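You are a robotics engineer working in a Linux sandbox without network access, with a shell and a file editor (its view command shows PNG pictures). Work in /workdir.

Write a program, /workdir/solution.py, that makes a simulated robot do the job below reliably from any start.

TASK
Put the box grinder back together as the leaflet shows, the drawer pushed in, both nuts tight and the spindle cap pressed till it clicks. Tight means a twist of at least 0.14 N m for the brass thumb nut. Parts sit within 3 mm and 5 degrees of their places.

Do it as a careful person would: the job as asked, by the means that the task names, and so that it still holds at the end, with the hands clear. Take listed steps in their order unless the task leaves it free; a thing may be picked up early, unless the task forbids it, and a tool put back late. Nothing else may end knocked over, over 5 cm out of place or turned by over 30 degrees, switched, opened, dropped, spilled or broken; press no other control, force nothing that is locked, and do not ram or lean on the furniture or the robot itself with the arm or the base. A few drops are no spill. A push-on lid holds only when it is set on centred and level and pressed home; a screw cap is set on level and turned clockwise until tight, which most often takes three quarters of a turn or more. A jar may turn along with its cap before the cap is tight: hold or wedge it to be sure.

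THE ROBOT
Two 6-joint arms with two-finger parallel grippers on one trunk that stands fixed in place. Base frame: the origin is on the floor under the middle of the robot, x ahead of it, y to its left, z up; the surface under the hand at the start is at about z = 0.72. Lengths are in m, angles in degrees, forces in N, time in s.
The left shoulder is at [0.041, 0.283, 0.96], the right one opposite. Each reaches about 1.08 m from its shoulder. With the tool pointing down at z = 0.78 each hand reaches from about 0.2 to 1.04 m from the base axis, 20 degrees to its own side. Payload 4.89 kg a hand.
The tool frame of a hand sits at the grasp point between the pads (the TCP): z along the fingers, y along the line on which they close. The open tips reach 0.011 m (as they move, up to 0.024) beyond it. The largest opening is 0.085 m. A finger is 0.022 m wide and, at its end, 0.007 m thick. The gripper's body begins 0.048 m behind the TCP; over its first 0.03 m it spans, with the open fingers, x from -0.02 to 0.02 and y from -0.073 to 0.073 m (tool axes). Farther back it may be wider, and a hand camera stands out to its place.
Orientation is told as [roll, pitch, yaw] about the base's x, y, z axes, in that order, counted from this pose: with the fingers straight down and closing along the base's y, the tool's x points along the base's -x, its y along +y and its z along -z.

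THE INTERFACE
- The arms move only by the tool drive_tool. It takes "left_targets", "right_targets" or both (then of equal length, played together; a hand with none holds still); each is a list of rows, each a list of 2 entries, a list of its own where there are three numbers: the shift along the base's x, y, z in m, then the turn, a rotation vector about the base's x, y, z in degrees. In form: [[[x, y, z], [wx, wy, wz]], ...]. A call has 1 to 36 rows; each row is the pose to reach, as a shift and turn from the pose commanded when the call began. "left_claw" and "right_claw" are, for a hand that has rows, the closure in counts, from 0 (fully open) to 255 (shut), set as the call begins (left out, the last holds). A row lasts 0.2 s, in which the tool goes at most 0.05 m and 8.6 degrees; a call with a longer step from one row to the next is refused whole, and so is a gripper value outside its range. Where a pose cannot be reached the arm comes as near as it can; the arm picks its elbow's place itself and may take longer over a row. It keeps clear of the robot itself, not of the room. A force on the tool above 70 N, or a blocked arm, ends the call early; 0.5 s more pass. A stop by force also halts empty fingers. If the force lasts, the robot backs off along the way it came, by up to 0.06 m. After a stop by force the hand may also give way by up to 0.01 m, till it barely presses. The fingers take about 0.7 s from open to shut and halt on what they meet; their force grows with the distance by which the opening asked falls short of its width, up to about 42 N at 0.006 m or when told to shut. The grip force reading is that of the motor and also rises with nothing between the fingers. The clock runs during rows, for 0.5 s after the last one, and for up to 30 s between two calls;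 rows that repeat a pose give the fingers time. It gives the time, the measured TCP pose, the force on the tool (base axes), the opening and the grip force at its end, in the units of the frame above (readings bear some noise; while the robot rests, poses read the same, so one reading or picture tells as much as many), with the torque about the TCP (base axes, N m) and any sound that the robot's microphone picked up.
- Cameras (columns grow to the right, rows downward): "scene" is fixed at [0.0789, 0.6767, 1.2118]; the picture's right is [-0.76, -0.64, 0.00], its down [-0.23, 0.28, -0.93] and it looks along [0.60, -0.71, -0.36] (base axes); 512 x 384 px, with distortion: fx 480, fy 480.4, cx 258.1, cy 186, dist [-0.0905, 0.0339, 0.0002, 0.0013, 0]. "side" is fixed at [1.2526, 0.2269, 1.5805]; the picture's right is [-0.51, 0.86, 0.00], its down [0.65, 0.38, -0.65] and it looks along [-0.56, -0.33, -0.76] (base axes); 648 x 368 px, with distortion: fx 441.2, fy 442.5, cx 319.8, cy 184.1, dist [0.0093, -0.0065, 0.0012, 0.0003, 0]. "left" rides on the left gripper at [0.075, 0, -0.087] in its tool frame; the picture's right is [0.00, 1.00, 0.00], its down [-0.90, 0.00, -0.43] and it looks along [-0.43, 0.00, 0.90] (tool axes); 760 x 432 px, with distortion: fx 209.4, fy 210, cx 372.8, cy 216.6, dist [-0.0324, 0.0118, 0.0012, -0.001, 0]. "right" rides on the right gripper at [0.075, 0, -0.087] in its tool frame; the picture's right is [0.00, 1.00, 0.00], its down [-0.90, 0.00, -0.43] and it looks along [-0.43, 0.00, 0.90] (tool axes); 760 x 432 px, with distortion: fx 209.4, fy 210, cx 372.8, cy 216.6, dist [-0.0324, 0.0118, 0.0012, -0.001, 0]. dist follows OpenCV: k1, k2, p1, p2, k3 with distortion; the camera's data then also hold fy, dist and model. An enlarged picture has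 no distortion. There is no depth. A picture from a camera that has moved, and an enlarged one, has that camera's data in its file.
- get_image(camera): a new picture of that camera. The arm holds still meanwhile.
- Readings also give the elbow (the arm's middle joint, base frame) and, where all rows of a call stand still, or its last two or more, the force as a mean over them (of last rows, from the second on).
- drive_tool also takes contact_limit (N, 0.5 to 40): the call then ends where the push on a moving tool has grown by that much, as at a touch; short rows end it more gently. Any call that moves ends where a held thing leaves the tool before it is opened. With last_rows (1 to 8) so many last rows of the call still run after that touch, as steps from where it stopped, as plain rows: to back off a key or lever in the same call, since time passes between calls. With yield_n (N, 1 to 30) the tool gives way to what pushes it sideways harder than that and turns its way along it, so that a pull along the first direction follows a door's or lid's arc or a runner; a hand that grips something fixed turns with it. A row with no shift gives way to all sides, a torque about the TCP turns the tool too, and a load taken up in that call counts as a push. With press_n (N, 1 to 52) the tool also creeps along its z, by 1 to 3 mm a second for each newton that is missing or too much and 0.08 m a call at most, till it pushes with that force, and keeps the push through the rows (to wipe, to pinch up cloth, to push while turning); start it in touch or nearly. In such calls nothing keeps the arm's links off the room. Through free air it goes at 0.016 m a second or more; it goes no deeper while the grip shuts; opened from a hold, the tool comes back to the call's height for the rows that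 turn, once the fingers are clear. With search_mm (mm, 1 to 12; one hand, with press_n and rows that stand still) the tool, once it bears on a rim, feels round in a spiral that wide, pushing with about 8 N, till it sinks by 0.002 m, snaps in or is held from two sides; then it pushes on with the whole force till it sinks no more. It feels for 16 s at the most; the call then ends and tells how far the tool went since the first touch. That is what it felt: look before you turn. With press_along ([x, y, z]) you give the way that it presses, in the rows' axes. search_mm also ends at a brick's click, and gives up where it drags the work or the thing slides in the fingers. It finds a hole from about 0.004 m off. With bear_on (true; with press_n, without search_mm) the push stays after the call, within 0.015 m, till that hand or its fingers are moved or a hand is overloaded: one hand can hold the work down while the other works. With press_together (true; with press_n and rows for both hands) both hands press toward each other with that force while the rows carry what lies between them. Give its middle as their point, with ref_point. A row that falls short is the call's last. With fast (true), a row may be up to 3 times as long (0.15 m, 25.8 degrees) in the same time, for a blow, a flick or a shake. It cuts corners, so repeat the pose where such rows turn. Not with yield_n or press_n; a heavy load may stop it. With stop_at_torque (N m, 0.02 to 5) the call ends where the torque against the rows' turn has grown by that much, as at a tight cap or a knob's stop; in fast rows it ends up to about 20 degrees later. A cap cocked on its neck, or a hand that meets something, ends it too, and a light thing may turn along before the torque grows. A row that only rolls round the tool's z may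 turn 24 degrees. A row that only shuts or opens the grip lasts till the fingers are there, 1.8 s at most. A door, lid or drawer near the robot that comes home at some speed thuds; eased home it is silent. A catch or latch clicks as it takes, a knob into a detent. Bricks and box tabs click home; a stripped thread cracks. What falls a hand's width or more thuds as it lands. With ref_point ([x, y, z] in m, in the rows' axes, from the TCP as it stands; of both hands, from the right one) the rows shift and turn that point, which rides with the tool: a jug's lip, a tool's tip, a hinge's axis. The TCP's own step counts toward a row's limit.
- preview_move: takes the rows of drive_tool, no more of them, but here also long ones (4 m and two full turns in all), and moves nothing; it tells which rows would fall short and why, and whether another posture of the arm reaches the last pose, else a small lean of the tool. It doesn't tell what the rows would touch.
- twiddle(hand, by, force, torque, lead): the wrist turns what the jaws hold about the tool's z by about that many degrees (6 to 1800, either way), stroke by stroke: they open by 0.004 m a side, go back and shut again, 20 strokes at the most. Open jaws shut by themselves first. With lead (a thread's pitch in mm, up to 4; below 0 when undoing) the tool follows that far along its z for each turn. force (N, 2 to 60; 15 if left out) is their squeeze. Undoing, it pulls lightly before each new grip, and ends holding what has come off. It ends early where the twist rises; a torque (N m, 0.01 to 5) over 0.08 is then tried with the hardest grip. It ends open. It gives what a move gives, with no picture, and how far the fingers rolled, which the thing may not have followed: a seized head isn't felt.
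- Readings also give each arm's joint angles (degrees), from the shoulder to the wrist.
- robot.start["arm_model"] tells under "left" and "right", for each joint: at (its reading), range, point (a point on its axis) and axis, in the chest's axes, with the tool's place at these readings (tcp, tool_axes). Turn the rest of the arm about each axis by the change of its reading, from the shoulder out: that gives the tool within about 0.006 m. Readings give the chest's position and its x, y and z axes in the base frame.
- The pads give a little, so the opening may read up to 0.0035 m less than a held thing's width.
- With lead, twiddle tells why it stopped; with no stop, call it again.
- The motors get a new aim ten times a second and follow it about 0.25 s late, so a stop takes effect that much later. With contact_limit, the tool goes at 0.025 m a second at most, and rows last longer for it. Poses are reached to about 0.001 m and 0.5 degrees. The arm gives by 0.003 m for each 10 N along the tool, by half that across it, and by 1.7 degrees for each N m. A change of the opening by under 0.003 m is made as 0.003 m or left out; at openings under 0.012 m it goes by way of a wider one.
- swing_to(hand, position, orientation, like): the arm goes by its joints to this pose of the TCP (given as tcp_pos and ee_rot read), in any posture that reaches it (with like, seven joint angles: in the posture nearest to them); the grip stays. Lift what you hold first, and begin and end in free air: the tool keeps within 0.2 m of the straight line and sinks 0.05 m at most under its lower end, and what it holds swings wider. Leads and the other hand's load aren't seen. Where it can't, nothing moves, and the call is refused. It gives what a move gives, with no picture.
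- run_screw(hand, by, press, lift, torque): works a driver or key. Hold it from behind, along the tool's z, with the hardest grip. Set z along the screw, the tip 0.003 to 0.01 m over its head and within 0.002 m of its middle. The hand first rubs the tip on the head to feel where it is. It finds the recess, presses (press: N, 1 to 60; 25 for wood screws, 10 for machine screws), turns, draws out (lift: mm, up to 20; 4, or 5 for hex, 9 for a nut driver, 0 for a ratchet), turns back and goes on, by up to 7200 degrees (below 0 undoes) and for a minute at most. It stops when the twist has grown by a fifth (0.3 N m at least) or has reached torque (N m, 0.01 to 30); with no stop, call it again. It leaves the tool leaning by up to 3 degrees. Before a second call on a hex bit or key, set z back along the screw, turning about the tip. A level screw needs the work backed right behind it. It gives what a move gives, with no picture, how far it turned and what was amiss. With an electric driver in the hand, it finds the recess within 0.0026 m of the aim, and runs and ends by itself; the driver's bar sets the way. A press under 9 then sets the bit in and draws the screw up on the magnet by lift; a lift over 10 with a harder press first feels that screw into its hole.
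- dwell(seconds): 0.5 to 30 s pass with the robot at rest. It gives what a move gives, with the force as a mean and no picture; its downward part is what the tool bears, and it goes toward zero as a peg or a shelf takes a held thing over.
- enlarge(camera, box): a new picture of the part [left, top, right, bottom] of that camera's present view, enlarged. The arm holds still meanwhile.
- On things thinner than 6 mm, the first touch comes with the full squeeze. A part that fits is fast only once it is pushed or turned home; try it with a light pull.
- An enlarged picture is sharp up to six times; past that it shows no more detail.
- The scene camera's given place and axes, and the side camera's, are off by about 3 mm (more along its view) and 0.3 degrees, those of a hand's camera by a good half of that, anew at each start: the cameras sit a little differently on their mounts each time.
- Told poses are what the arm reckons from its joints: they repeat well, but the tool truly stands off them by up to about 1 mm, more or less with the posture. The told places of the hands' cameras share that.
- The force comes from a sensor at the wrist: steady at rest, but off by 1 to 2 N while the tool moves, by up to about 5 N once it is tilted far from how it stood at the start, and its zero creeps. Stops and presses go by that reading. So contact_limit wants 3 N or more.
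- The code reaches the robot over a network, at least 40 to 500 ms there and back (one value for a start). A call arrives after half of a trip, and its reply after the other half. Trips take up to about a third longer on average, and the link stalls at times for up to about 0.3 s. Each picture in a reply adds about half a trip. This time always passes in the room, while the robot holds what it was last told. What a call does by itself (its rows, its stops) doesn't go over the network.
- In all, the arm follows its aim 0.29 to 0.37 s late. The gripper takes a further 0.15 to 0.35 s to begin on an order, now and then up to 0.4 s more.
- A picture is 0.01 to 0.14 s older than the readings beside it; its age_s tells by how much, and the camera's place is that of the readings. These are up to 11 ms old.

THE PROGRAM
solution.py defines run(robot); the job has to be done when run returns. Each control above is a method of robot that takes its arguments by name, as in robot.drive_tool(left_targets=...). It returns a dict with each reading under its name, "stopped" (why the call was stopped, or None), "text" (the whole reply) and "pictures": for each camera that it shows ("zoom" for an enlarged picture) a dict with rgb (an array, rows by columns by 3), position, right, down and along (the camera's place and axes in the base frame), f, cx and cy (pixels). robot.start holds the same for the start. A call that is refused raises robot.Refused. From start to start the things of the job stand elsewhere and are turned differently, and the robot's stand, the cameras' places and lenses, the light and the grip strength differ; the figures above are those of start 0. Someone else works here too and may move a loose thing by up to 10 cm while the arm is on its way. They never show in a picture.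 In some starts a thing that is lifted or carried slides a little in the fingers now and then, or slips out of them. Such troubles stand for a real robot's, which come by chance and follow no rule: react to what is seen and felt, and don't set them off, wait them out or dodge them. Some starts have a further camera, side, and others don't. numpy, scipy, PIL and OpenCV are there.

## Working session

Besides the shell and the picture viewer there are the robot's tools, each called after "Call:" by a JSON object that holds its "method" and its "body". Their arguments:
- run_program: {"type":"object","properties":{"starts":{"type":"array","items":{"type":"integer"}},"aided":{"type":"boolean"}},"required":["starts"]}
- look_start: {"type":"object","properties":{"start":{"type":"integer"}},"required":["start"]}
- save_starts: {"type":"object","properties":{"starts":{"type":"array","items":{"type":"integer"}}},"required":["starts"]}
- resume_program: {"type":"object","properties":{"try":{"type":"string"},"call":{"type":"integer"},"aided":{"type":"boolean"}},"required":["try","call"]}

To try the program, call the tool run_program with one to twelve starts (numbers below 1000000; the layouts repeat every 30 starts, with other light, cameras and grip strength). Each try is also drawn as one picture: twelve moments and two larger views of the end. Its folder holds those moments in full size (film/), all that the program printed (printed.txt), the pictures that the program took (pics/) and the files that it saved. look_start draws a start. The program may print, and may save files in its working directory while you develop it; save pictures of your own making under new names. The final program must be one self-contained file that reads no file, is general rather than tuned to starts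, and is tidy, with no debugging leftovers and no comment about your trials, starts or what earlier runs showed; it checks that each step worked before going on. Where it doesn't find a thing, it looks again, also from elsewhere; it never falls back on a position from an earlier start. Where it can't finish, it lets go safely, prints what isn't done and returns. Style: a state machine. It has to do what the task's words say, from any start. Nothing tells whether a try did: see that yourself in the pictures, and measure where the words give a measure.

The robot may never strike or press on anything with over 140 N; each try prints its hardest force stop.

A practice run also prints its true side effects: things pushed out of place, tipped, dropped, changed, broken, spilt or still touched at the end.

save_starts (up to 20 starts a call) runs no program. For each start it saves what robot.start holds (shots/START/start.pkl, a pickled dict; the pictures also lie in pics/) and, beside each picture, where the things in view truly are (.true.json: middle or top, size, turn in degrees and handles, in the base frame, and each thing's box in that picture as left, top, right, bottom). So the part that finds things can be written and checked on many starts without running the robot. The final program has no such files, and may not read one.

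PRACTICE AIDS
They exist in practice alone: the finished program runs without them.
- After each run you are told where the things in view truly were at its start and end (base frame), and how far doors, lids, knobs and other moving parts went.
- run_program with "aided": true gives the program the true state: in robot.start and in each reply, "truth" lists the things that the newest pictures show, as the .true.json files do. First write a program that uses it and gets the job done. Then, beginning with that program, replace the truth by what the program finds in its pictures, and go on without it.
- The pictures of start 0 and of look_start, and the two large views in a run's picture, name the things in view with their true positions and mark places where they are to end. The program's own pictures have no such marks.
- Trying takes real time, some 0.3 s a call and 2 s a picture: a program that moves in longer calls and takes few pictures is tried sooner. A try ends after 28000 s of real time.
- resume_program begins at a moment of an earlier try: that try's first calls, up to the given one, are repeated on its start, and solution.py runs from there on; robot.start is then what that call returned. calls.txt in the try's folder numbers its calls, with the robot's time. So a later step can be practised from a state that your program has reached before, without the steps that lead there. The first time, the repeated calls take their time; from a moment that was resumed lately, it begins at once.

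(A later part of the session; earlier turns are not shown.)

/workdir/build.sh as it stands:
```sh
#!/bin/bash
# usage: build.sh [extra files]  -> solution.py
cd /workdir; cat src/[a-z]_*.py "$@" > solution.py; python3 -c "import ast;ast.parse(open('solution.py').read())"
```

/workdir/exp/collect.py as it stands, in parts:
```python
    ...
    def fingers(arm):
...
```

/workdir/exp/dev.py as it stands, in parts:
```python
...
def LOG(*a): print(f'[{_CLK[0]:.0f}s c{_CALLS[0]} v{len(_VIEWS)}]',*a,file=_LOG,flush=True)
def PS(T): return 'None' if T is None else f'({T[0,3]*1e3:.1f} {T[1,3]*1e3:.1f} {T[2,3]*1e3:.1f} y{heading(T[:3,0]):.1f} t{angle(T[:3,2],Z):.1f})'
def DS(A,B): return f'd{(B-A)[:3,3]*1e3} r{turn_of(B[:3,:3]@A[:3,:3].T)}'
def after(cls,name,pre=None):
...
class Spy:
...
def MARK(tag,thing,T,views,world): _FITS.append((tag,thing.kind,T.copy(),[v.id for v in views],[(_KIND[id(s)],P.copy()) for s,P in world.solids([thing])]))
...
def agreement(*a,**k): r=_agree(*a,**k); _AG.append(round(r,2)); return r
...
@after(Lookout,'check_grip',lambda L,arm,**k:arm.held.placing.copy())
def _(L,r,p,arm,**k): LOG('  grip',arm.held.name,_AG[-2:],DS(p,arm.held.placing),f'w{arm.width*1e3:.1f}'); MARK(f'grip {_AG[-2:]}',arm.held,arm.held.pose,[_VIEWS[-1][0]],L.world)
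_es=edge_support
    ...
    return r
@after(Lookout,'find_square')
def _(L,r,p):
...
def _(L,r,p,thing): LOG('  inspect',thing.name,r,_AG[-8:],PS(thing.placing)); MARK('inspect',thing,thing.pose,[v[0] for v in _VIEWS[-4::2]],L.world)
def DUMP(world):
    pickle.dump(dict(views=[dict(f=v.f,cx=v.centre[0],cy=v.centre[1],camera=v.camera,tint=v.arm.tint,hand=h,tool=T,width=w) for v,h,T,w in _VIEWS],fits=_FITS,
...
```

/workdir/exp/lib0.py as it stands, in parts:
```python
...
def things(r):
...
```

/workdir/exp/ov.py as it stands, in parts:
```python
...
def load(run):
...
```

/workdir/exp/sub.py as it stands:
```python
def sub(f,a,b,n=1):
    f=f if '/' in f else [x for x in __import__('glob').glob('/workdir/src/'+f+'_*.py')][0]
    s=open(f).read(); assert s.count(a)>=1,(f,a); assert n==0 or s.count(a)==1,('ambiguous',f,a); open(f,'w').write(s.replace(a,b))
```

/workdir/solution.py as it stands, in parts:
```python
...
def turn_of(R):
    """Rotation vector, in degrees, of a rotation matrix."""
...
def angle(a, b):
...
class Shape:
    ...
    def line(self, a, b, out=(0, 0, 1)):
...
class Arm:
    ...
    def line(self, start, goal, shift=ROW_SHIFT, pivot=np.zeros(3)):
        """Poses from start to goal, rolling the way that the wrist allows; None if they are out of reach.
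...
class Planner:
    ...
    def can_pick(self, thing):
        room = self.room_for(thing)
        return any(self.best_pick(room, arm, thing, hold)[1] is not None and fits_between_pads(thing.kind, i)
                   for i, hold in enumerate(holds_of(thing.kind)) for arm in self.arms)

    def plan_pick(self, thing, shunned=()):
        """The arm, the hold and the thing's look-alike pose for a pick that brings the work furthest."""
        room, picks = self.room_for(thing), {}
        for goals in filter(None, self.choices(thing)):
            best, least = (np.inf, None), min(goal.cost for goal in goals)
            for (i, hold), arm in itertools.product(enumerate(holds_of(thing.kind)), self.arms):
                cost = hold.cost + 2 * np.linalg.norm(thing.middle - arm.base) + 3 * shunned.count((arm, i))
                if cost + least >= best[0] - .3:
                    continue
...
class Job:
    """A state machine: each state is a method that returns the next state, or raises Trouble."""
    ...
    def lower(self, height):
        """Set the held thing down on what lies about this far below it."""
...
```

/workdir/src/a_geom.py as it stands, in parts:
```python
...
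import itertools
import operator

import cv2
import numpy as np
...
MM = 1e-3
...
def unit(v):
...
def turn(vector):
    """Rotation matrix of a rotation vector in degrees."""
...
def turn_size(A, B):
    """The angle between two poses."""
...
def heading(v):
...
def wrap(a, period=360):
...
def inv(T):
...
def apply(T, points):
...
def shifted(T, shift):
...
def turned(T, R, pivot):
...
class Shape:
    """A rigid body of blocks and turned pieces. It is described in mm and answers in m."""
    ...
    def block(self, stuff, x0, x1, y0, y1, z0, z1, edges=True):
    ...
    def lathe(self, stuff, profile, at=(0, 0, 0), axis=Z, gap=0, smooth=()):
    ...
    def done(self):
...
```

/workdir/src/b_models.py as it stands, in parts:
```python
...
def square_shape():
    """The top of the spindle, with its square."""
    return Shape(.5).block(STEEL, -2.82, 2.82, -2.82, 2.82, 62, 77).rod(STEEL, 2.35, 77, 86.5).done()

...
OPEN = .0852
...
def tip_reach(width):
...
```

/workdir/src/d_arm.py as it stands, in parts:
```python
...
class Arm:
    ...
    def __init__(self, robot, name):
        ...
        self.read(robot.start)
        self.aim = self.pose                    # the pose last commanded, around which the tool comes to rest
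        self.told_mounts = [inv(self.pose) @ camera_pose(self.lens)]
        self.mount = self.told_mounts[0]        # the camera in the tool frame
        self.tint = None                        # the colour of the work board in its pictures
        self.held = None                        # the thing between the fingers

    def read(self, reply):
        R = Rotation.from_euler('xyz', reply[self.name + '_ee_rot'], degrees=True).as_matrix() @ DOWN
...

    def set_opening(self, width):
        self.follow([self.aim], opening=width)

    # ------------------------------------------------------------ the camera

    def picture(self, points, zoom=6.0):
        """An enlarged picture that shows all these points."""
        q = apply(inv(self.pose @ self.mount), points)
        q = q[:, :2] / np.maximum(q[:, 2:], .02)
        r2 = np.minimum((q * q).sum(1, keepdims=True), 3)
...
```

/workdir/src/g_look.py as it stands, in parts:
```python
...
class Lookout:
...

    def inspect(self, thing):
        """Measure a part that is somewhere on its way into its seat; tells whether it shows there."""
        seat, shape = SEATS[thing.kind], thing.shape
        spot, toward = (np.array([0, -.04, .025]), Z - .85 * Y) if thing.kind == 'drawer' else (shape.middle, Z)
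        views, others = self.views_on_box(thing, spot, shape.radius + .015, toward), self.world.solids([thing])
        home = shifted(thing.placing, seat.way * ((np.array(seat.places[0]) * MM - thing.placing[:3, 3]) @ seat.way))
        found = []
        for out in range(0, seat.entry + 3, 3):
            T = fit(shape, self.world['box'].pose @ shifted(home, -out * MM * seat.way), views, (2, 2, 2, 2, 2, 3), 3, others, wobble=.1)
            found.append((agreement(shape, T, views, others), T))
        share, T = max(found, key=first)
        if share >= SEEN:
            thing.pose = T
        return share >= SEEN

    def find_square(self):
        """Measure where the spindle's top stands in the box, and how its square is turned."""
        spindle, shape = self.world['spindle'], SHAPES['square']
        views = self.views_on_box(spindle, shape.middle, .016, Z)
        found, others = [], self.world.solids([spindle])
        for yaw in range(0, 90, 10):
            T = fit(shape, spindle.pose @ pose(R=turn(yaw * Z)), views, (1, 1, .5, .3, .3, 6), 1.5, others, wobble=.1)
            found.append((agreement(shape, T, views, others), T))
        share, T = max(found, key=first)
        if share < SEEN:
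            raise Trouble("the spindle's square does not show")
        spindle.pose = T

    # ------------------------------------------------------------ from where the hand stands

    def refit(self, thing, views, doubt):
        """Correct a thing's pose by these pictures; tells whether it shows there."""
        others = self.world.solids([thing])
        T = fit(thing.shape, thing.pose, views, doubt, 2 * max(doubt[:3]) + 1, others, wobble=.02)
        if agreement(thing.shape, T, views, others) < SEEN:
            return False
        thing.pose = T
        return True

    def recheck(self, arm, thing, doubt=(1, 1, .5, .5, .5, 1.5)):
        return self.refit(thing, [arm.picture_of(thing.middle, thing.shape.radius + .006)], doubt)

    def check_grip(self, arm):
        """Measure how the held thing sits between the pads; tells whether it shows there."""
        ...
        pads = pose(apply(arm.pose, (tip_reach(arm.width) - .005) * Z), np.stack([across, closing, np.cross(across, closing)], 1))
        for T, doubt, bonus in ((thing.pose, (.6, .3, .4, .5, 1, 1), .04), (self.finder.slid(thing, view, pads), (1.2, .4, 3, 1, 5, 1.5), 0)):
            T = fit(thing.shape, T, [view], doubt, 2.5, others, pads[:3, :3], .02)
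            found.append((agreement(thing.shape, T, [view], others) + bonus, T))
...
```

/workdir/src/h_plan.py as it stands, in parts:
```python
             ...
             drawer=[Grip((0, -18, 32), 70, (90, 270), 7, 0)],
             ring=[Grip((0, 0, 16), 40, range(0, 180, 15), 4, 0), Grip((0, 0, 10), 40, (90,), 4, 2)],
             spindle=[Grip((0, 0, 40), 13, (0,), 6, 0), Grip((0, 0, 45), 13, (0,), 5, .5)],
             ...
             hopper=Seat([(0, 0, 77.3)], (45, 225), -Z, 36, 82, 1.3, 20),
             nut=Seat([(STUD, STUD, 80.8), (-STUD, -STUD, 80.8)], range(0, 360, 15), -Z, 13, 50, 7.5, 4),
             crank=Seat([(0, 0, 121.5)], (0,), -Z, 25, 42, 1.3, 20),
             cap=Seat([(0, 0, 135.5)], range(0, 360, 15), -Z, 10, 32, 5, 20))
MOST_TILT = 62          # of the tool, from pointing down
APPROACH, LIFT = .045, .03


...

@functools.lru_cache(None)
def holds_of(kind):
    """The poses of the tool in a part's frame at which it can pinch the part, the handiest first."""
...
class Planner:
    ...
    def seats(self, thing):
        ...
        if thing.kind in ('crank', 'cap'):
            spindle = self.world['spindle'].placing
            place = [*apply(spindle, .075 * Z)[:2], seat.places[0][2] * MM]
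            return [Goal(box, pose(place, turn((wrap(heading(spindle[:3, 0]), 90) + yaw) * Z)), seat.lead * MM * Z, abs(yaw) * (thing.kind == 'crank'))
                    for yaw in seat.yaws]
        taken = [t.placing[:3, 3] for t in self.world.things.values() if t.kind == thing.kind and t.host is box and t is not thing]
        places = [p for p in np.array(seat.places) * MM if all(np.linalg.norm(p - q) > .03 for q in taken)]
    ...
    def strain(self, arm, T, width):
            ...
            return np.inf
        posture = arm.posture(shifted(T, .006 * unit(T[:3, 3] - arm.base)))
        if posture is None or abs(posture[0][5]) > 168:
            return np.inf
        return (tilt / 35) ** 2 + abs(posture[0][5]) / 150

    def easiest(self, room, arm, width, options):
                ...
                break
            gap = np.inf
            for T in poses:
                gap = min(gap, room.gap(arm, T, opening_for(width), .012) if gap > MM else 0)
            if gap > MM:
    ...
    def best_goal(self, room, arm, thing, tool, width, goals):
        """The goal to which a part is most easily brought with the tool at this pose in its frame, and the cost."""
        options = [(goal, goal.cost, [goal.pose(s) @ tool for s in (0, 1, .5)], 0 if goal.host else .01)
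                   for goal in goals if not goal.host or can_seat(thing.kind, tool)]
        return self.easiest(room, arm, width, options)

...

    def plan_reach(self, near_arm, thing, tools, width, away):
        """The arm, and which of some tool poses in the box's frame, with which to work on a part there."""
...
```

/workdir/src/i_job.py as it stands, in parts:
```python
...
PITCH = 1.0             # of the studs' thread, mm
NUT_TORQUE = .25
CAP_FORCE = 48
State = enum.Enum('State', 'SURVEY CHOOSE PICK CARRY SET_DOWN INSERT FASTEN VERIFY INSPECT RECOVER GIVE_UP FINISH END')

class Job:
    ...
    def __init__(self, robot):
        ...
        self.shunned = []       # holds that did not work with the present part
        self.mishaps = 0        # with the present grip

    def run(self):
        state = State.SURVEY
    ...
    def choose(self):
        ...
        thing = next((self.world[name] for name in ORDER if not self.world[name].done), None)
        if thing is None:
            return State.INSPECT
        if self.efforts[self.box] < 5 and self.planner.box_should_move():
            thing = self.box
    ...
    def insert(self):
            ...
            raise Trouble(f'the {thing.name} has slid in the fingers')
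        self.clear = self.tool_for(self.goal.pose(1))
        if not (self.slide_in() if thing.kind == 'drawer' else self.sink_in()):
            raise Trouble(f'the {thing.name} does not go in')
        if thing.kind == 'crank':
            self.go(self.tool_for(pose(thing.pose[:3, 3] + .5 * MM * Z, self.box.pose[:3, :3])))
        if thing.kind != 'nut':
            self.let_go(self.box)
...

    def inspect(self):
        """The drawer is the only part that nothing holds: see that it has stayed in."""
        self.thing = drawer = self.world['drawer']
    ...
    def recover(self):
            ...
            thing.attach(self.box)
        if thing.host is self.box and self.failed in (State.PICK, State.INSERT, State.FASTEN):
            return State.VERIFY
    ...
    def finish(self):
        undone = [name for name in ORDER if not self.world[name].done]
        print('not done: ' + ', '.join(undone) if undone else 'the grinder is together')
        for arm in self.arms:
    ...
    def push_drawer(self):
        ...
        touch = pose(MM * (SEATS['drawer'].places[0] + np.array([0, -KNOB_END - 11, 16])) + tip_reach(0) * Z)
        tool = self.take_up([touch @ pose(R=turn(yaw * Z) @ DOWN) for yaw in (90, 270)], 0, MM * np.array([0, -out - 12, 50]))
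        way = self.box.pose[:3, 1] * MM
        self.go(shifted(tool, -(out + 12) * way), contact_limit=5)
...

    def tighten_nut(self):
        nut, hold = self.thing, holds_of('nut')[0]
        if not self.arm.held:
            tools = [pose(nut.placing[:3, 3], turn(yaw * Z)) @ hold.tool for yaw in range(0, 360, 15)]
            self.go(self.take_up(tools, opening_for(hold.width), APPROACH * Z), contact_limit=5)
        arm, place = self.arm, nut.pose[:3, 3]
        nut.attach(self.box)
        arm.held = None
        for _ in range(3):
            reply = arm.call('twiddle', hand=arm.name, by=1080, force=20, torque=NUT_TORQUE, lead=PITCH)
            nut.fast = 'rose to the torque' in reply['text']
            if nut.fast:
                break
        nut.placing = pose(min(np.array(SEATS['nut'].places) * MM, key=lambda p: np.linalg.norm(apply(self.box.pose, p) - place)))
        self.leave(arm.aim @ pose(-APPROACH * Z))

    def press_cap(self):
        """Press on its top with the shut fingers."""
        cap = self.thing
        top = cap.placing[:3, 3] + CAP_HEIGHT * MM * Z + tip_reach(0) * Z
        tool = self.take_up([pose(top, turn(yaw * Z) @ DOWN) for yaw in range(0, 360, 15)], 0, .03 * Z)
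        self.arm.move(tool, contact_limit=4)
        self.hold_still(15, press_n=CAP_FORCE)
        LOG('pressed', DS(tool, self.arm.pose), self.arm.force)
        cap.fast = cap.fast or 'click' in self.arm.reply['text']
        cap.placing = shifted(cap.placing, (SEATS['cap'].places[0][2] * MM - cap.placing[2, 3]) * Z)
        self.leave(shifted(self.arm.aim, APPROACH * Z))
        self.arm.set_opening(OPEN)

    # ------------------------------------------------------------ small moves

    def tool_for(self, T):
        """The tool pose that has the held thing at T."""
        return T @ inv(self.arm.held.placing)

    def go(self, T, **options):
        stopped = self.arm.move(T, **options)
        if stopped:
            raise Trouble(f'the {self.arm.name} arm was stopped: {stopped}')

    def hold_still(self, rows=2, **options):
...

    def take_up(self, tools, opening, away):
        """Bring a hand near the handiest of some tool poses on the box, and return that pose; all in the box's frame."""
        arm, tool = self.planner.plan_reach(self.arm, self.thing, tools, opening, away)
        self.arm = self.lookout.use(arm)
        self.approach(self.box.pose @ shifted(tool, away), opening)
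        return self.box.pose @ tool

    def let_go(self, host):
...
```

```bash
cd /workdir
python3 - <<'E'
exec(open('exp/sub.py').read())
sub('a',"import operator\n","import operator\nimport re\n")
sub('b',"""    return Shape(.5).block(STEEL, -2.82, 2.82, -2.82, 2.82, 62, 77).rod(STEEL, 2.35, 77, 86.5).done()""",
"""    s = Shape(.5).block(STEEL, -2.82, 2.82, -2.82, 2.82, 62, 77.3)
    return s.lathe(STEEL, [(0, 77), (2.35, 77), (2.35, 86.1), (1.55, 86.9), (0, 86.9)]).done()""")
sub('d',"""        self.held = None                        # the thing between the fingers
""","""        self.held = None                        # the thing between the fingers
        self.heard_click = False
""")
sub('d',"""        self.aim = self.pose
        if self.held and""","""        self.aim = self.pose
        self.heard_click |= bool(re.search('heard:.*(click|snap)', self.reply['text']))
        if self.held and""")
# ---- looking
s=open('src/g_look.py').read()
a=s.index("    def inspect(self, thing):"); b=s.index("    def check_grip(self, arm):")
s=s[:a]+'''    def inspect(self, thing):
        """Measure a part that is somewhere on its way into its seat; tells whether it shows there."""
        seat, shape = SEATS[thing.kind], thing.shape
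        spot, toward = (np.array([0, -.04, .025]), Z - .85 * Y) if thing.kind == 'drawer' else (shape.middle, Z)
        views = self.views_on_box(thing, spot, shape.radius + .015, toward)
        home = shifted(thing.placing, seat.way * ((np.array(seat.places[0]) * MM - thing.placing[:3, 3]) @ seat.way))
        guesses = [self.world['box'].pose @ shifted(home, -out * MM * seat.way) for out in range(0, seat.entry + 3, 3)]
        return self.refit(thing, guesses, views, (2, 2, 2, 2, 2, 3), 3)

    def find_square(self):
        """Measure where the spindle's top stands in the box, and how its square is turned."""
        spindle, shape = self.world['spindle'], SHAPES['square']
        views = self.views_on_box(spindle, shape.middle, .016, Z)
        guesses = [spindle.pose @ pose(1.3 * MM * way, turn(yaw * Z)) for yaw in range(0, 90, 15) for way in (0 * X, X, Y, -X, -Y)]
        if not self.refit(spindle, guesses, views, (1, 1, .5, .3, .3, 6), 1.5, shape, .62):
            raise Trouble("the spindle's square does not show")

    def find_crank(self):
        """Measure which way the crank on the spindle points."""
        crank = self.world['crank']
        views = self.views_on_box(crank, .01 * Z, .085, Z)
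        guesses = [crank.pose @ pose(R=turn(yaw * Z)) for yaw in range(0, 360, 3)]
        if not self.refit(crank, guesses, views, (1, 1, 1, 1, 1, 3), 3):
            raise Trouble('the crank does not show on the spindle')

    def refit(self, thing, guesses, views, doubt, reach, shape=None, least=SEEN):
        """Take over the pose that suits the pictures best, starting from some guesses; tells whether the thing shows there."""
        shape, others = shape or thing.shape, self.world.solids([thing])
        fits = [fit(shape, T, views, doubt, reach, others, wobble=.1 if len(views) > 1 else .02) for T in guesses]
        share, T = max(((agreement(shape, T, views, others), T) for T in fits), key=first)
        if share >= least:
            thing.pose = T
        return share >= least

    # ------------------------------------------------------------ from where the hand stands

    def recheck(self, arm, thing, doubt=(1, 1, .5, .5, .5, 1.5)):
        view = arm.picture_of(thing.middle, thing.shape.radius + .006)
        return self.refit(thing, [thing.pose], [view], doubt, 2 * max(doubt[:3]) + 1)

'''+s[b:]
open('src/g_look.py','w').write(s)
sub('g',"""        for T, doubt, bonus in ((thing.pose, (.6, .3, .4, .5, 1, 1), .04), (self.finder.slid(thing, view, pads), (1.2, .4, 3, 1, 5, 1.5), 0)):
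""","""        snug, loose = (.6, .3, .4, .5, 1, 1), (1.2, .4, 3, 1, 5, 1.5)
        guesses = [(thing.pose, snug, .04), (self.finder.slid(thing, view, pads), loose, 0)]
        if thing.kind == 'ring':
            guesses += [(thing.pose @ pose(R=turn(yaw * Z)), snug, 0) for yaw in range(-15, 16, 3)]
        for T, doubt, bonus in guesses:
""")
# ---- planning
sub('h',"Grip((0, 0, 16), 40, range(0, 180, 15), 4, 0)","Grip((0, 0, 16), 40, range(15, 180, 30), 4, 0)")
sub('h',"nut=Seat([(STUD, STUD, 80.8), (-STUD, -STUD, 80.8)], range(0, 360, 15), -Z, 13, 50, 7.5, 4)","nut=Seat([(STUD, STUD, 81.5), (-STUD, -STUD, 81.5)], range(0, 360, 15), -Z, 12, 50, 7.5, 4)")
sub('h',"crank=Seat([(0, 0, 121.5)], (0,), -Z","crank=Seat([(0, 0, 121.5)], range(0, 360, 90), -Z")
sub('h',"cap=Seat([(0, 0, 135.5)], range(0, 360, 15), -Z, 10, 32, 5, 20)","cap=Seat([(0, 0, 137)], range(0, 360, 15), -Z, 9, 31, 3.5, 20)")
sub('h',"""            spindle = self.world['spindle'].placing
            place = [*apply(spindle, .075 * Z)[:2], seat.places[0][2] * MM]
            return [Goal(box, pose(place, turn((wrap(heading(spindle[:3, 0]), 90) + yaw) * Z)), seat.lead * MM * Z, abs(yaw) * (thing.kind == 'crank'))
                    for yaw in seat.yaws]
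""","""            under, top = (self.world['spindle'].placing, .08) if thing.kind == 'crank' else (self.world['crank'].placing, .014)
            place = [*apply(under, top * Z)[:2], seat.places[0][2] * MM]
            return [Goal(box, pose(place, turn(yaw * Z)), seat.lead * MM * Z, abs(yaw) / 90 * (thing.kind == 'crank'))
                    for yaw in wrap(heading(under[:3, 0]) + np.array(seat.yaws))]
""")
sub('h',"""        posture = arm.posture(shifted(T, .006 * unit(T[:3, 3] - arm.base)))
        if posture is None or abs(posture[0][5]) > 168:
            return np.inf
        return (tilt / 35) ** 2 + abs(posture[0][5]) / 150
""","""        return (tilt / 35) ** 2 + arm.wrist_turn(T) / 150
""")
sub('h',"""            gap = np.inf
            for T in poses:
""","""            gap = np.inf if max(map(arm.wrist_turn, poses)) < np.inf else 0
            for T in poses:
""")
sub('d',"""    @functools.lru_cache(None)
    def range_at""","""    def wrist_turn(self, T):
        \"\"\"How far the wrist is turned at a tool pose; inf unless the arm reaches it with a little to spare.\"\"\"
        posture = self.posture(shifted(T, .006 * unit(T[:3, 3] - self.base)))
        return abs(posture[0][5]) if posture and abs(posture[0][5]) < 168 else np.inf

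    @functools.lru_cache(None)
    def range_at""")
sub('h',"""        options = [(goal, goal.cost, [goal.pose(s) @ tool for s in (0, 1, .5)], 0 if goal.host else .01)
                   for goal in goals if not goal.host or can_seat(thing.kind, tool)]
""","""        retreat = tool @ pose(-APPROACH * Z)
        options = [(goal, goal.cost, [goal.pose(s) @ tool for s in (0, 1, .5)] + [goal.pose() @ retreat], 0 if goal.host else .01)
                   for goal in goals if not goal.host or can_seat(thing.kind, tool)]
""")
s=open('src/h_plan.py').read()
a=s.index("    def plan_reach(")
s=s[:a]+'''    def plan_reach(self, near_arm, thing, paths, width, away):
        """The arm, and which of some tool paths in the box's frame, with which to work on a part there."""
        room, B = self.room_for(thing), self.world['box'].pose
        for arm in sorted(self.arms, key=lambda arm: arm is not near_arm):
            options = [(path, turn_size(B @ path[0], arm.pose) / 90, [B @ shifted(T, k * away) for k in (0, 1) for T in path], 0)
                       for path in paths]
            path = self.easiest(room, arm, max(0, width - .012), options)[1]
            if path:
                return arm, path
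        raise Trouble(f'there is no way to get at the {thing.name}')

    def plan_sweep(self, arm, thing, tool, width):
        """From which angle to which the tool can roll round a part, starting from this pose."""
        room, ends = self.room_for(thing), []
        for step in (-10, 10):
            end, wrist = 0, arm.wrist_turn(tool)
            while abs(end) < MOST_SWEEP:
                T = tool @ pose(R=turn((end + step) * Z))
                if not abs(arm.wrist_turn(T) - wrist) < 20 or room.gap(arm, T, width) < MM:
                    break
                end, wrist = end + step, arm.wrist_turn(T)
            ends.append(end)
        if ends[1] - ends[0] < 40:
            raise Trouble(f'there is no room to turn the {thing.name}')
        start = max(ends[0], min(-MOST_SWEEP / 2, ends[1] - MOST_SWEEP))
        return start, min(ends[1], start + MOST_SWEEP)
'''
s=s.replace("MOST_TILT = 62          # of the tool, from pointing down\n","MOST_TILT = 62          # of the tool, from pointing down\nMOST_SWEEP = 160        # of the wrist in one stroke\n")
open('src/h_plan.py','w').write(s)
# ---- job
sub('i',"NUT_TORQUE = .25\nCAP_FORCE = 48\n","NUT_TORQUE = .2\nNUT_LOOSE = .026        # the opening at which the fingers go round a nut, clear of the hopper\n")
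sub('i',"VERIFY INSPECT RECOVER","VERIFY ALIGN INSPECT RECOVER")
sub('i',"""        if thing is None:
            return State.INSPECT
""","""        if thing is None:
            return State.INSPECT if self.aligned else State.ALIGN
""")
sub('i',"""        self.mishaps = 0        # with the present grip
""","""        self.mishaps = 0        # with the present grip
        self.aligned = False    # the crank has been seen to point the way that the leaflet shows
""")
sub('i',"""        if thing.kind == 'crank':
            self.go(self.tool_for(pose(thing.pose[:3, 3] + .5 * MM * Z, self.box.pose[:3, :3])))
""","")
sub('i',"""        self.clear = self.tool_for(self.goal.pose(1))
""","""        self.clear, arm.heard_click = self.tool_for(self.goal.pose(1)), False
""")
sub('i',"""    def inspect(self):
""","""    def align(self):
        \"\"\"Turn the crank till it points the way that the leaflet shows.\"\"\"
        self.thing = crank = self.world['crank']
        self.lookout.find_crank()
        off = heading(crank.placing[:3, 0])
        self.aligned = abs(off) < 2.5
        if not self.aligned:
            self.efforts[crank] += 1
            self.lead_crank(np.clip(-off, -70, 70))
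        return State.CHOOSE if self.efforts[crank] <= MOST_EFFORTS else State.GIVE_UP

    def inspect(self):
""")
sub('i',"""        if thing.host is self.box and self.failed in (State.PICK, State.INSERT, State.FASTEN):""","""        if thing.host is self.box and self.failed in (State.PICK, State.INSERT, State.FASTEN):""")
sub('i',"""        undone = [name for name in ORDER if not self.world[name].done]
""","""        undone = [name for name in ORDER if not self.world[name].done] + ['the turn of the crank'] * (not self.aligned)
""")
sub('i',"""        tool = self.take_up([touch @ pose(R=turn(yaw * Z) @ DOWN) for yaw in (90, 270)], 0, MM * np.array([0, -out - 12, 50]))
""","""        tool, = self.take_up([[touch @ pose(R=turn(yaw * Z) @ DOWN)] for yaw in (90, 270)], 0, MM * np.array([0, -out - 12, 50]))
""")
s=open('src/i_job.py').read()
a=s.index("    def tighten_nut(self):"); b=s.index("    # ------------------------------------------------------------ small moves")
s=s[:a]+'''    def tighten_nut(self):
        """Turn it down stroke by stroke, till two fresh grips in a row meet the torque."""
        nut, hold, seat = self.thing, holds_of('nut')[0], SEATS['nut']
        if not self.arm.held:
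            tools = [[pose(nut.placing[:3, 3], turn(yaw * Z)) @ hold.tool] for yaw in seat.yaws]
            self.go(*self.take_up(tools, opening_for(hold.width), APPROACH * Z), contact_limit=5)
        arm = self.arm
        nut.attach(self.box)
        arm.held = None
        yaw = heading((inv(self.box.pose) @ arm.aim @ inv(hold.tool))[:3, 0])
        nut.placing = pose(nut.placing[:3, 3], turn(yaw * Z))
        start, end = self.planner.plan_sweep(arm, nut, nut.pose @ hold.tool, NUT_LOOSE)
        met = 0
        for _ in range(int(8 * 360 / (end - start))):
            arm.roll(nut.pose @ hold.tool, start, NUT_LOOSE)
            stopped = arm.roll(nut.pose @ hold.tool, end, 0, stop_at_torque=NUT_TORQUE)
            if abs(arm.width - hold.width) > .003:
                raise Trouble(f'the fingers did not close on the {nut.name}')
            met = met + 1 if 'torque' in (stopped or '') else 0
            LOG('stroke', start, end, met, arm.force, arm.width)
            nut.fast = met == 2
            if nut.fast:
                break
            nut.placing[2, 3] = max(seat.places[0][2] * MM, nut.placing[2, 3] - PITCH * MM * (end - start) / 360)
        arm.set_opening(NUT_LOOSE)
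        self.leave(arm.aim @ pose(-APPROACH * Z))

    def press_cap(self):
        """Press on its top with the shut fingers."""
        cap = self.thing
        top = cap.placing[:3, 3] + CAP_HEIGHT * MM * Z + tip_reach(0) * Z
        tool, = self.take_up([[pose(top, turn(yaw * Z) @ DOWN)] for yaw in range(0, 360, 15)], 0, .03 * Z)
        arm = self.arm
        arm.move(tool, contact_limit=4)
        for rows, force in ((15, 40), (30, 52)):
            self.hold_still(rows, press_n=force)
            LOG('pressed', DS(tool, self.arm.pose), self.arm.force)
            cap.fast = any(arm.heard_click for arm in self.arms)
            if cap.fast:
                break
        cap.placing[2, 3] = SEATS['cap'].places[0][2] * MM
        self.leave(shifted(arm.aim, APPROACH * Z))
        arm.set_opening(OPEN)

    def lead_crank(self, swing):
        """Lead the knob round between loose fingers. Shutting them at the end sets it exactly."""
        crank = self.thing
        hub, width = crank.placing[:3, 3], GRIPS['crank'][1].width * MM
        level = pose(hub, turn(heading(crank.placing[:3, 0]) * Z))
        tools = [level @ hold.tool for hold in holds_of('crank') if hold.width == width and hold.cost < 3 and abs(hold.tool[1, 1]) > .99]
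        arcs = [[turned(tool, turn(a * Z), hub) for a in np.linspace(0, swing, int(abs(swing) / 5) + 2)] for tool in tools]
        arc = self.take_up(arcs, opening_for(width), APPROACH * Z)
        self.go(arc[0], contact_limit=5)
        self.clear = shifted(arc[-1], APPROACH * Z)
        if self.arm.follow(arc + arc[-1:], contact_limit=6):
            raise Trouble('the crank does not turn')
        self.arm.set_opening(width - .002)
        self.arm.set_opening(opening_for(width))
        crank.placing = turned(crank.placing, turn(swing * Z), hub)
        self.leave(self.clear)

'''+s[b:]
open('src/i_job.py','w').write(s)
sub('i',"""    def take_up(self, tools, opening, away):
        \"\"\"Bring a hand near the handiest of some tool poses on the box, and return that pose; all in the box's frame.\"\"\"
        arm, tool = self.planner.plan_reach(self.arm, self.thing, tools, opening, away)
        self.arm = self.lookout.use(arm)
        self.approach(self.box.pose @ shifted(tool, away), opening)
        return self.box.pose @ tool
""","""    def take_up(self, paths, opening, away):
        \"\"\"Bring a hand near the start of the handiest of some tool paths, given in the box's frame, and return that path.\"\"\"
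        arm, path = self.planner.plan_reach(self.arm, self.thing, paths, opening, away)
        self.arm = self.lookout.use(arm)
        self.approach(self.box.pose @ shifted(path[0], away), opening)
        return [self.box.pose @ T for T in path]
""")
sub('d',"""    def set_opening(self, width):
        self.follow([self.aim], opening=width)
""","""    def set_opening(self, width):
        self.follow([self.aim], opening=width)

    def roll(self, T, end, opening, **options):
        \"\"\"Set the opening, then roll round the z axis of a nearby pose, to this angle from it.\"\"\"
        start = heading((inv(T) @ self.aim)[:3, 0])
        angles = np.linspace(start, end, int(abs(end - start) / 21) + 2)
        return self.follow([self.aim] + [T @ pose(R=turn(a * Z)) for a in angles], opening, **options)
""")
E
grep -n "refit" src/*.py exp/dev.py exp/t_job.py
```

```text
src/g_look.py:195:        return self.refit(thing, guesses, views, (2, 2, 2, 2, 2, 3), 3)
src/g_look.py:202:        if not self.refit(spindle, guesses, views, (1, 1, .5, .3, .3, 6), 1.5, shape, .62):
src/g_look.py:210:        if not self.refit(crank, guesses, views, (1, 1, 1, 1, 1, 3), 3):
src/g_look.py:213:    def refit(self, thing, guesses, views, doubt, reach, shape=None, least=SEEN):
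src/g_look.py:226:        return self.refit(thing, [thing.pose], [view], doubt, 2 * max(doubt[:3]) + 1)
exp/dev.py:50:@after(Lookout,'refit',lambda L,thing,*a,**k:thing.pose.copy())
exp/dev.py:51:def _(L,r,p,thing,views,*a,**k): LOG('  refit',thing.name,r,_AG[-1],DS(p,thing.pose)); MARK(f'refit {_AG[-1]}',thing,thing.pose,views,L.world)
```

```bash
cd /workdir && python3 - <<'E'
exec(open('exp/sub.py').read())
sub('h',"""        room, ends = self.room_for(thing), []
        for step in (-10, 10):
            end, wrist = 0, arm.wrist_turn(tool)
            while abs(end) < MOST_SWEEP:
                T = tool @ pose(R=turn((end + step) * Z))
                if not abs(arm.wrist_turn(T) - wrist) < 20 or room.gap(arm, T, width) < MM:
                    break
                end, wrist = end + step, arm.wrist_turn(T)
            ends.append(end)
        if ends[1] - ends[0] < 40:
            raise Trouble(f'there is no room to turn the {thing.name}')
        start = max(ends[0], min(-MOST_SWEEP / 2, ends[1] - MOST_SWEEP))
        return start, min(ends[1], start + MOST_SWEEP)
""","""        room = self.room_for(thing)

        def free(a):
            T = tool @ pose(R=turn(a * Z))
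            return arm.wrist_turn(T) < np.inf and room.gap(arm, T, width) > MM

        back, on = (10 * len(list(itertools.takewhile(free, range(step, 20 * step, step)))) for step in (-10, 10))
        if back + on < 40:
            raise Trouble(f'there is no room to turn the {thing.name}')
        start = -min(back, max(MOST_SWEEP / 2, MOST_SWEEP - on))
        return start, min(on, start + MOST_SWEEP)
""")
sub('i',"""        start, end = self.planner.plan_sweep(arm, nut, nut.pose @ hold.tool, NUT_LOOSE)
        met = 0
""","""        home, met = seat.places[0][2] * MM, 0
        start, end = self.planner.plan_sweep(arm, nut, shifted(nut.pose, (home - nut.placing[2, 3]) * Z) @ hold.tool, NUT_LOOSE)
""")
sub('i',"max(seat.places[0][2] * MM, nut.placing[2, 3] - PITCH","max(home, nut.placing[2, 3] - PITCH")
sub('exp/dev.py',"""def _(L,r,p,thing,views,*a,**k): LOG('  refit',thing.name,r,_AG[-1],DS(p,thing.pose)); MARK(f'refit {_AG[-1]}',thing,thing.pose,views,L.world)""",
"""def _(L,r,p,thing,guesses,views,doubt,reach,shape=None,*a,**k):
    m=max(_AG[-len(guesses):]); LOG('  refit',thing.name,r,m,DS(p,thing.pose) if thing.host is None else PS(thing.placing)); MARK(f'refit {m}',thing,thing.pose,views,L.world)
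    if shape: _FITS[-1]=(_FITS[-1][0],'square',*_FITS[-1][2:])""")
s=open('exp/dev.py').read()
a=s.index("@after(Lookout,'find_square')"); b=s.index("def DUMP(")
s=s[:a]+s[b:]
s=s.replace("LOG('  grip',arm.held.name,_AG[-2:],","LOG('  grip',arm.held.name,_AG[-13:-11]+[max(_AG[-11:])] if arm.held.kind=='ring' else _AG[-2:],")
open('exp/dev.py','w').write(s)
open('exp/t_job.py','w').write('''_SNAP={}
def snapshot(job,state):
    W=job.world; nm=lambda o: None if o is None else o.name
    return pickle.dumps(dict(state=state,things={n:(t.placing,nm(t.host),t.fast,t.done) for n,t in W.things.items()},world=(W.table,W.board,W.clutter),
        arms=[(a.aim,a.pose,a.told_mounts,a.mount,a.tint,nm(a.held),a.heard_click) for a in job.arms],surveys=job.lookout.surveys,
        job=(nm(job.arm),nm(job.thing),job.goal and (nm(job.goal.host),job.goal.placing,job.goal.out),job.clear,job.failed and job.failed.name,{nm(k):v for k,v in job.efforts.items()},job.mishaps,job.aligned)))
def restore(job,S):
    W=job.world; by={**W.things,**{a.name:a for a in job.arms},None:None}
    for n,(p,h,f,d) in S['things'].items(): t=W[n]; t.placing,t.host,t.fast,t.done=p,by[h],f,d
    W.table,W.board,W.clutter=S['world']; job.lookout.surveys=S['surveys']
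    for a,v in zip(job.arms,S['arms']): a.aim,a.pose,a.told_mounts,a.mount,a.tint,h,a.heard_click=v; a.held=by[h]
    arm,thing,goal,job.clear,failed,eff,job.mishaps,job.aligned=S['job']
    job.arm,job.thing,job.goal,job.failed=by[arm],by[thing],goal and Goal(by[goal[0]],*goal[1:]),failed and State[failed]
    job.efforts.update({by[k]:v for k,v in eff.items()})
for _s in State:
    if _s is not State.END:
        def _w(name):
            old=getattr(Job,name)
            def new(self):
                LOG('##',name,self.thing.name if self.thing else ''); _SNAP[_CALLS[0]]=snapshot(self,name)
                try: return old(self)
                except Exception as e: LOG('!! ',type(e).__name__,e); raise
            setattr(Job,name,new)
        _w(_s.name.lower())
@after(Planner,'plan_pick')
def _(P,r,p,thing,*a): h=holds_of(thing.kind)[r[1]]; LOG('  pick',r[0].name,r[1],f'c{h.cost:.1f} lean {angle(h.tool[:3,2],-Z):.0f} tilt {angle((r[2]@h.tool)[:3,2],-Z):.0f}',PS(r[2]))
@after(Planner,'plan_place')
def _(P,g,p,arm,*a,**k): LOG('  place','seat' if g.host else 'rest',PS(g.placing),f'c{g.cost:.1f}')
RESUME=None
def run(robot):
    robot=Spy(robot); now=robot.start
    if RESUME:
        D=pickle.load(open(f'/workdir/runs/{RESUME[0]}/snap.pkl','rb')); robot.start=D['start']; _CALLS[0]=RESUME[1]
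    job=Job(robot); _SNAP['start']={k:v if k!='pictures' else {n:v[n] for n in('left','right')} for k,v in robot.start.items()}
    if RESUME:
        S=pickle.loads(D[RESUME[1]])
        for a in job.arms: a.read(now)
        restore(job,S); real=Job.survey
        def once(self): Job.survey=real; return State[S['state'].upper()]
        Job.survey=once
    _ARMS.extend(job.arms)
    try: job.run()
    except Exception: LOG(traceback.format_exc()); raise
    finally: DUMP(job.world); pickle.dump(_SNAP,open('snap.pkl','wb')); LOG('real',round(_t.time()-_T0),'MB',resource.getrusage(0).ru_maxrss>>10)
''')
open('exp/x_ring.py','w').write('''
_ins=Job.insert
def insert(self):
    if self.thing.kind!='ring': return _ins(self)
    _SNAP[_CALLS[0]]=snapshot(self,'insert')
    arm,thing=self.arm,self.thing; n=arm.name
    self.lookout.recheck(arm, self.box, (.4, .4, .3, .15, .15, .3)); self.lookout.check_grip(arm)
    S=self.goal.pose(); P=thing.placing
    def tool(x,y,z,a,yaw): return S@pose(np.array([x,y,10+z])*MM,turn(yaw*Z)@turn(a*Y))@inv(P)
    def attempt(ex,ey,yaw,s,a=6):
        way=[(-1,6,a),(-1,1,a),(0,-1,a),(0,-3,a*.7),(0,-6,0),(0,-9,0)] if s else [(0,4,0),(0,-9,0)]
        Ts=[tool(ex+s*x,ey,z,s*t,yaw) for x,z,t in way]
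        arm.follow(arm.line(arm.aim,Ts[0],.01,P[:3,3])+[Ts[0]])
        path=[T for p,q in itertools.pairwise(Ts) for T in arm.line(p,q,.0011,P[:3,3])]
        st=arm.follow(path+path[-1:],contact_limit=6)
        Q=inv(S)@arm.pose@P
        LOG('XX',(ex,ey,yaw,s),'at',Q[:3,3]*1e3,'r',turn_of(Q).round(1),'F',(S[:3,:3].T@arm.force).round(1),'STOP' if st else 'ok',round(arm.width*1e3,1))
        arm.move(shifted(arm.aim,.016*Z),speed=.03)
    for e in ((0,0,0),(.6,0,0),(-.6,0,0),(0,.6,0),(0,-.6,0)): attempt(*e,0)
    for s in (1,-1):
        for e in ((0,0,0),(.7,0,0),(-.7,0,0),(0,.7,0),(0,-.7,0),(0,0,1),(0,0,-1)): attempt(*e,s)
    arm.move(self.tool_for(self.goal.pose(1))); self.lookout.recheck(arm, self.box); self.lookout.check_grip(arm)
    return State.END
Job.insert=insert
''')
E
./build.sh exp/dev.py exp/t_job.py exp/x_ring.py && python3 -c "import ast;ast.parse(open('solution.py').read())" && python3 -m pyflakes solution.py 2>/dev/null | grep -v redefin | head
```

```text
(no output)
```

Call:
{"method": "run_program", "body": {"starts": [30,38,49,53]}}

```text
start 30: the program ran to its end; ended at 319 s after 159 calls; force stops 0; side effects: grinder ring is still touched; picture: runs/027_start30/film.png
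truly, at the start (base frame, m): grinder box middle [0.677, -0.042, 0.775], turned -23.0 degrees; grounds drawer middle [0.554, -0.185, 0.749], turned -88.0 degrees; burr ring middle [0.555, 0.205, 0.735], turned -66.0 degrees; burr spindle middle [0.878, -0.105, 0.764], turned 61.0 degrees; grinder hopper middle [0.775, 0.275, 0.751], turned 0.0 degrees; grinder crank middle [0.873, -0.304, 0.732], turned 73.0 degrees; brass thumb nut middle [0.672, -0.263, 0.736], turned -78.0 degrees; brass thumb nut middle [0.677, -0.199, 0.736], turned 132.0 degrees; spindle cap middle [0.784, -0.273, 0.737], turned 165.0 degrees; grey work board middle [0.715, 0.03, 0.73], turned -90.0 degrees
truly, at the end (base frame, m): grinder box middle [0.674, -0.028, 0.775], turned -38.0 degrees; grounds drawer middle [0.661, -0.046, 0.761], turned -38.0 degrees; burr ring middle [0.674, -0.028, 0.842], turned -38.0 degrees; burr spindle middle [0.878, -0.105, 0.764], turned 61.0 degrees; grinder hopper middle [0.775, 0.275, 0.751], turned 0.0 degrees; grinder crank middle [0.873, -0.304, 0.732], turned 73.0 degrees; brass thumb nut middle [0.672, -0.263, 0.736], turned -78.0 degrees; brass thumb nut middle [0.677, -0.199, 0.736], turned 132.0 degrees; spindle cap middle [0.784, -0.273, 0.737], turned 165.0 degrees; grey work board middle [0.715, 0.03, 0.73], turned -90.0 degrees; sandwich press switch middle [0.62, -0.709, 0.928], turned to -7.0 degrees (shut -7.0, open 7.0)
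truly, parts that move: sandwich press switch turns from -7 (shut) to 7 (open) degrees: -7 at the start, -7 to -7 on the way, -7 at the end; sandwich press plate turns from 0 (shut) to 100 (open) degrees: -0 at the start, -0 to -0 on the way, -0 at the end; kitchen scale tare button slides from 0 (shut) to 2 (open) mm: -0 at the start, -0 to -0 on the way, -0 at the end

start 38: the program ran to its end; ended at 334 s after 155 calls; force stops 0; side effects: grinder ring is still touched; picture: runs/027_start38/film.png
truly, at the start (base frame, m): grinder box middle [0.855, -0.14, 0.775], turned 109.0 degrees; grounds drawer middle [0.712, -0.302, 0.751], turned 53.0 degrees; burr ring middle [0.836, -0.009, 0.739], turned -23.0 degrees; burr spindle middle [1.044, -0.228, 0.764], turned 136.0 degrees; grinder hopper middle [0.925, 0.125, 0.751], turned 0.0 degrees; grinder crank middle [0.842, -0.476, 0.735], turned -164.0 degrees; brass thumb nut middle [0.869, -0.417, 0.736], turned -107.0 degrees; brass thumb nut middle [0.814, -0.412, 0.736], turned 64.0 degrees; spindle cap middle [0.917, -0.351, 0.737], turned -54.0 degrees
truly, at the end (base frame, m): grinder box middle [0.644, -0.117, 0.766], turned 95.0 degrees; grounds drawer middle [0.666, -0.115, 0.752], turned 95.0 degrees; burr ring middle [0.644, -0.117, 0.833], turned -86.0 degrees; burr spindle middle [1.044, -0.228, 0.764], turned 136.0 degrees; grinder hopper middle [0.925, 0.125, 0.751], turned 0.0 degrees; grinder crank middle [0.842, -0.476, 0.735], turned -164.0 degrees; brass thumb nut middle [0.869, -0.417, 0.736], turned -107.0 degrees; brass thumb nut middle [0.814, -0.412, 0.736], turned 64.0 degrees; spindle cap middle [0.917, -0.351, 0.737], turned -54.0 degrees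; grey work board middle [0.865, -0.12, 0.73], turned -90.0 degrees

start 49: the program ran to its end; ended at 323 s after 164 calls; force stops 0; side effects: grinder ring is still touched; picture: runs/027_start49/film.png
truly, at the start (base frame, m): grinder box middle [0.788, 0.036, 0.775], turned 122.0 degrees; grounds drawer middle [0.702, -0.115, 0.751], turned -90.0 degrees; burr ring middle [0.614, 0.044, 0.738], turned 10.0 degrees; burr spindle middle [0.985, 0.037, 0.728], turned -86.0 degrees; grinder hopper middle [0.825, 0.275, 0.751], turned 0.0 degrees; grinder crank middle [0.65, -0.198, 0.744], turned 2.0 degrees; brass thumb nut middle [0.686, -0.253, 0.736], turned 123.0 degrees; brass thumb nut middle [0.872, -0.216, 0.736], turned 29.0 degrees; spindle cap middle [0.827, -0.298, 0.729], turned 12.0 degrees; sandwich press switch middle [0.67, -0.709, 0.928], turned to -7.0 degrees (shut -7.0, open 7.0); grey work board middle [0.765, 0.03, 0.73], turned -90.0 degrees; leaflet middle [1.034, -0.356, 0.853], turned -92.0 degrees; sandwich press plate middle [0.78, -0.823, 0.993], turned to -0.0 degrees (shut 0.0, open 100.0)
truly, at the end (base frame, m): grinder box middle [0.754, 0.031, 0.775], turned -148.0 degrees; grounds drawer middle [0.742, 0.051, 0.761], turned -148.0 degrees; burr ring middle [0.752, 0.03, 0.842], turned 32.0 degrees; burr spindle middle [0.985, 0.037, 0.728], turned -86.0 degrees; grinder hopper middle [0.825, 0.275, 0.751], turned 0.0 degrees; grinder crank middle [0.65, -0.198, 0.744], turned 2.0 degrees; brass thumb nut middle [0.686, -0.253, 0.736], turned 123.0 degrees; brass thumb nut middle [0.872, -0.216, 0.736], turned 29.0 degrees; spindle cap middle [0.827, -0.298, 0.729], turned 12.0 degrees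; grey work board middle [0.765, 0.03, 0.73], turned -90.0 degrees
truly, parts that move: sandwich press switch turns from -7 (shut) to 7 (open) degrees: -7 at the start, -7 to -7 on the way, -7 at the end; sandwich press plate turns from 0 (shut) to 100 (open) degrees: -0 at the start, -0 to -0 on the way, -0 at the end; kitchen scale tare button slides from 0 (shut) to 2 (open) mm: -0 at the start, -0 to -0 on the way, -0 at the end
insert: the drawer has slid in the fingers

start 53: the program ran to its end; ended at 371 s after 194 calls; force stops 0; side effects: grinder ring is still touched; picture: runs/027_start53/film.png
truly, at the start (base frame, m): grinder box middle [0.774, -0.117, 0.775], turned -55.0 degrees; grounds drawer middle [0.61, -0.27, 0.75], turned -78.0 degrees; burr ring middle [0.642, -0.044, 0.739], turned 123.0 degrees; burr spindle middle [0.746, 0.053, 0.772], turned -48.0 degrees; grinder hopper middle [0.825, 0.175, 0.751], turned 0.0 degrees; grinder crank middle [0.88, -0.403, 0.741], turned 101.0 degrees; brass thumb nut middle [0.706, -0.345, 0.736], turned -23.0 degrees; brass thumb nut middle [0.926, -0.297, 0.731], turned 91.0 degrees; spindle cap middle [0.797, -0.405, 0.728], turned -13.0 degrees
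truly, at the end (base frame, m): grinder box middle [0.77, -0.068, 0.775], turned -10.0 degrees; grounds drawer middle [0.766, -0.09, 0.761], turned -10.0 degrees; burr ring middle [0.77, -0.068, 0.841], turned 169.0 degrees; burr spindle middle [0.746, 0.053, 0.772], turned -48.0 degrees; grinder hopper middle [0.825, 0.175, 0.751], turned 0.0 degrees; grinder crank middle [0.88, -0.403, 0.741], turned 101.0 degrees; brass thumb nut middle [0.706, -0.345, 0.736], turned -23.0 degrees; brass thumb nut middle [0.926, -0.297, 0.731], turned 91.0 degrees; spindle cap middle [0.797, -0.405, 0.728], turned -13.0 degrees; grey work board middle [0.765, -0.07, 0.73], turned -90.0 degrees
truly, parts that move: sandwich press switch turns from -7 (shut) to 7 (open) degrees: -7 at the start, -7 to -7 on the way, -7 at the end; kitchen scale tare button slides from 0 (shut) to 2 (open) mm: -0 at the start, -0 to -0 on the way, -0 at the end
pick: the drawer has slipped out of the fingers
carry: the drawer has slipped out of the fingers
```

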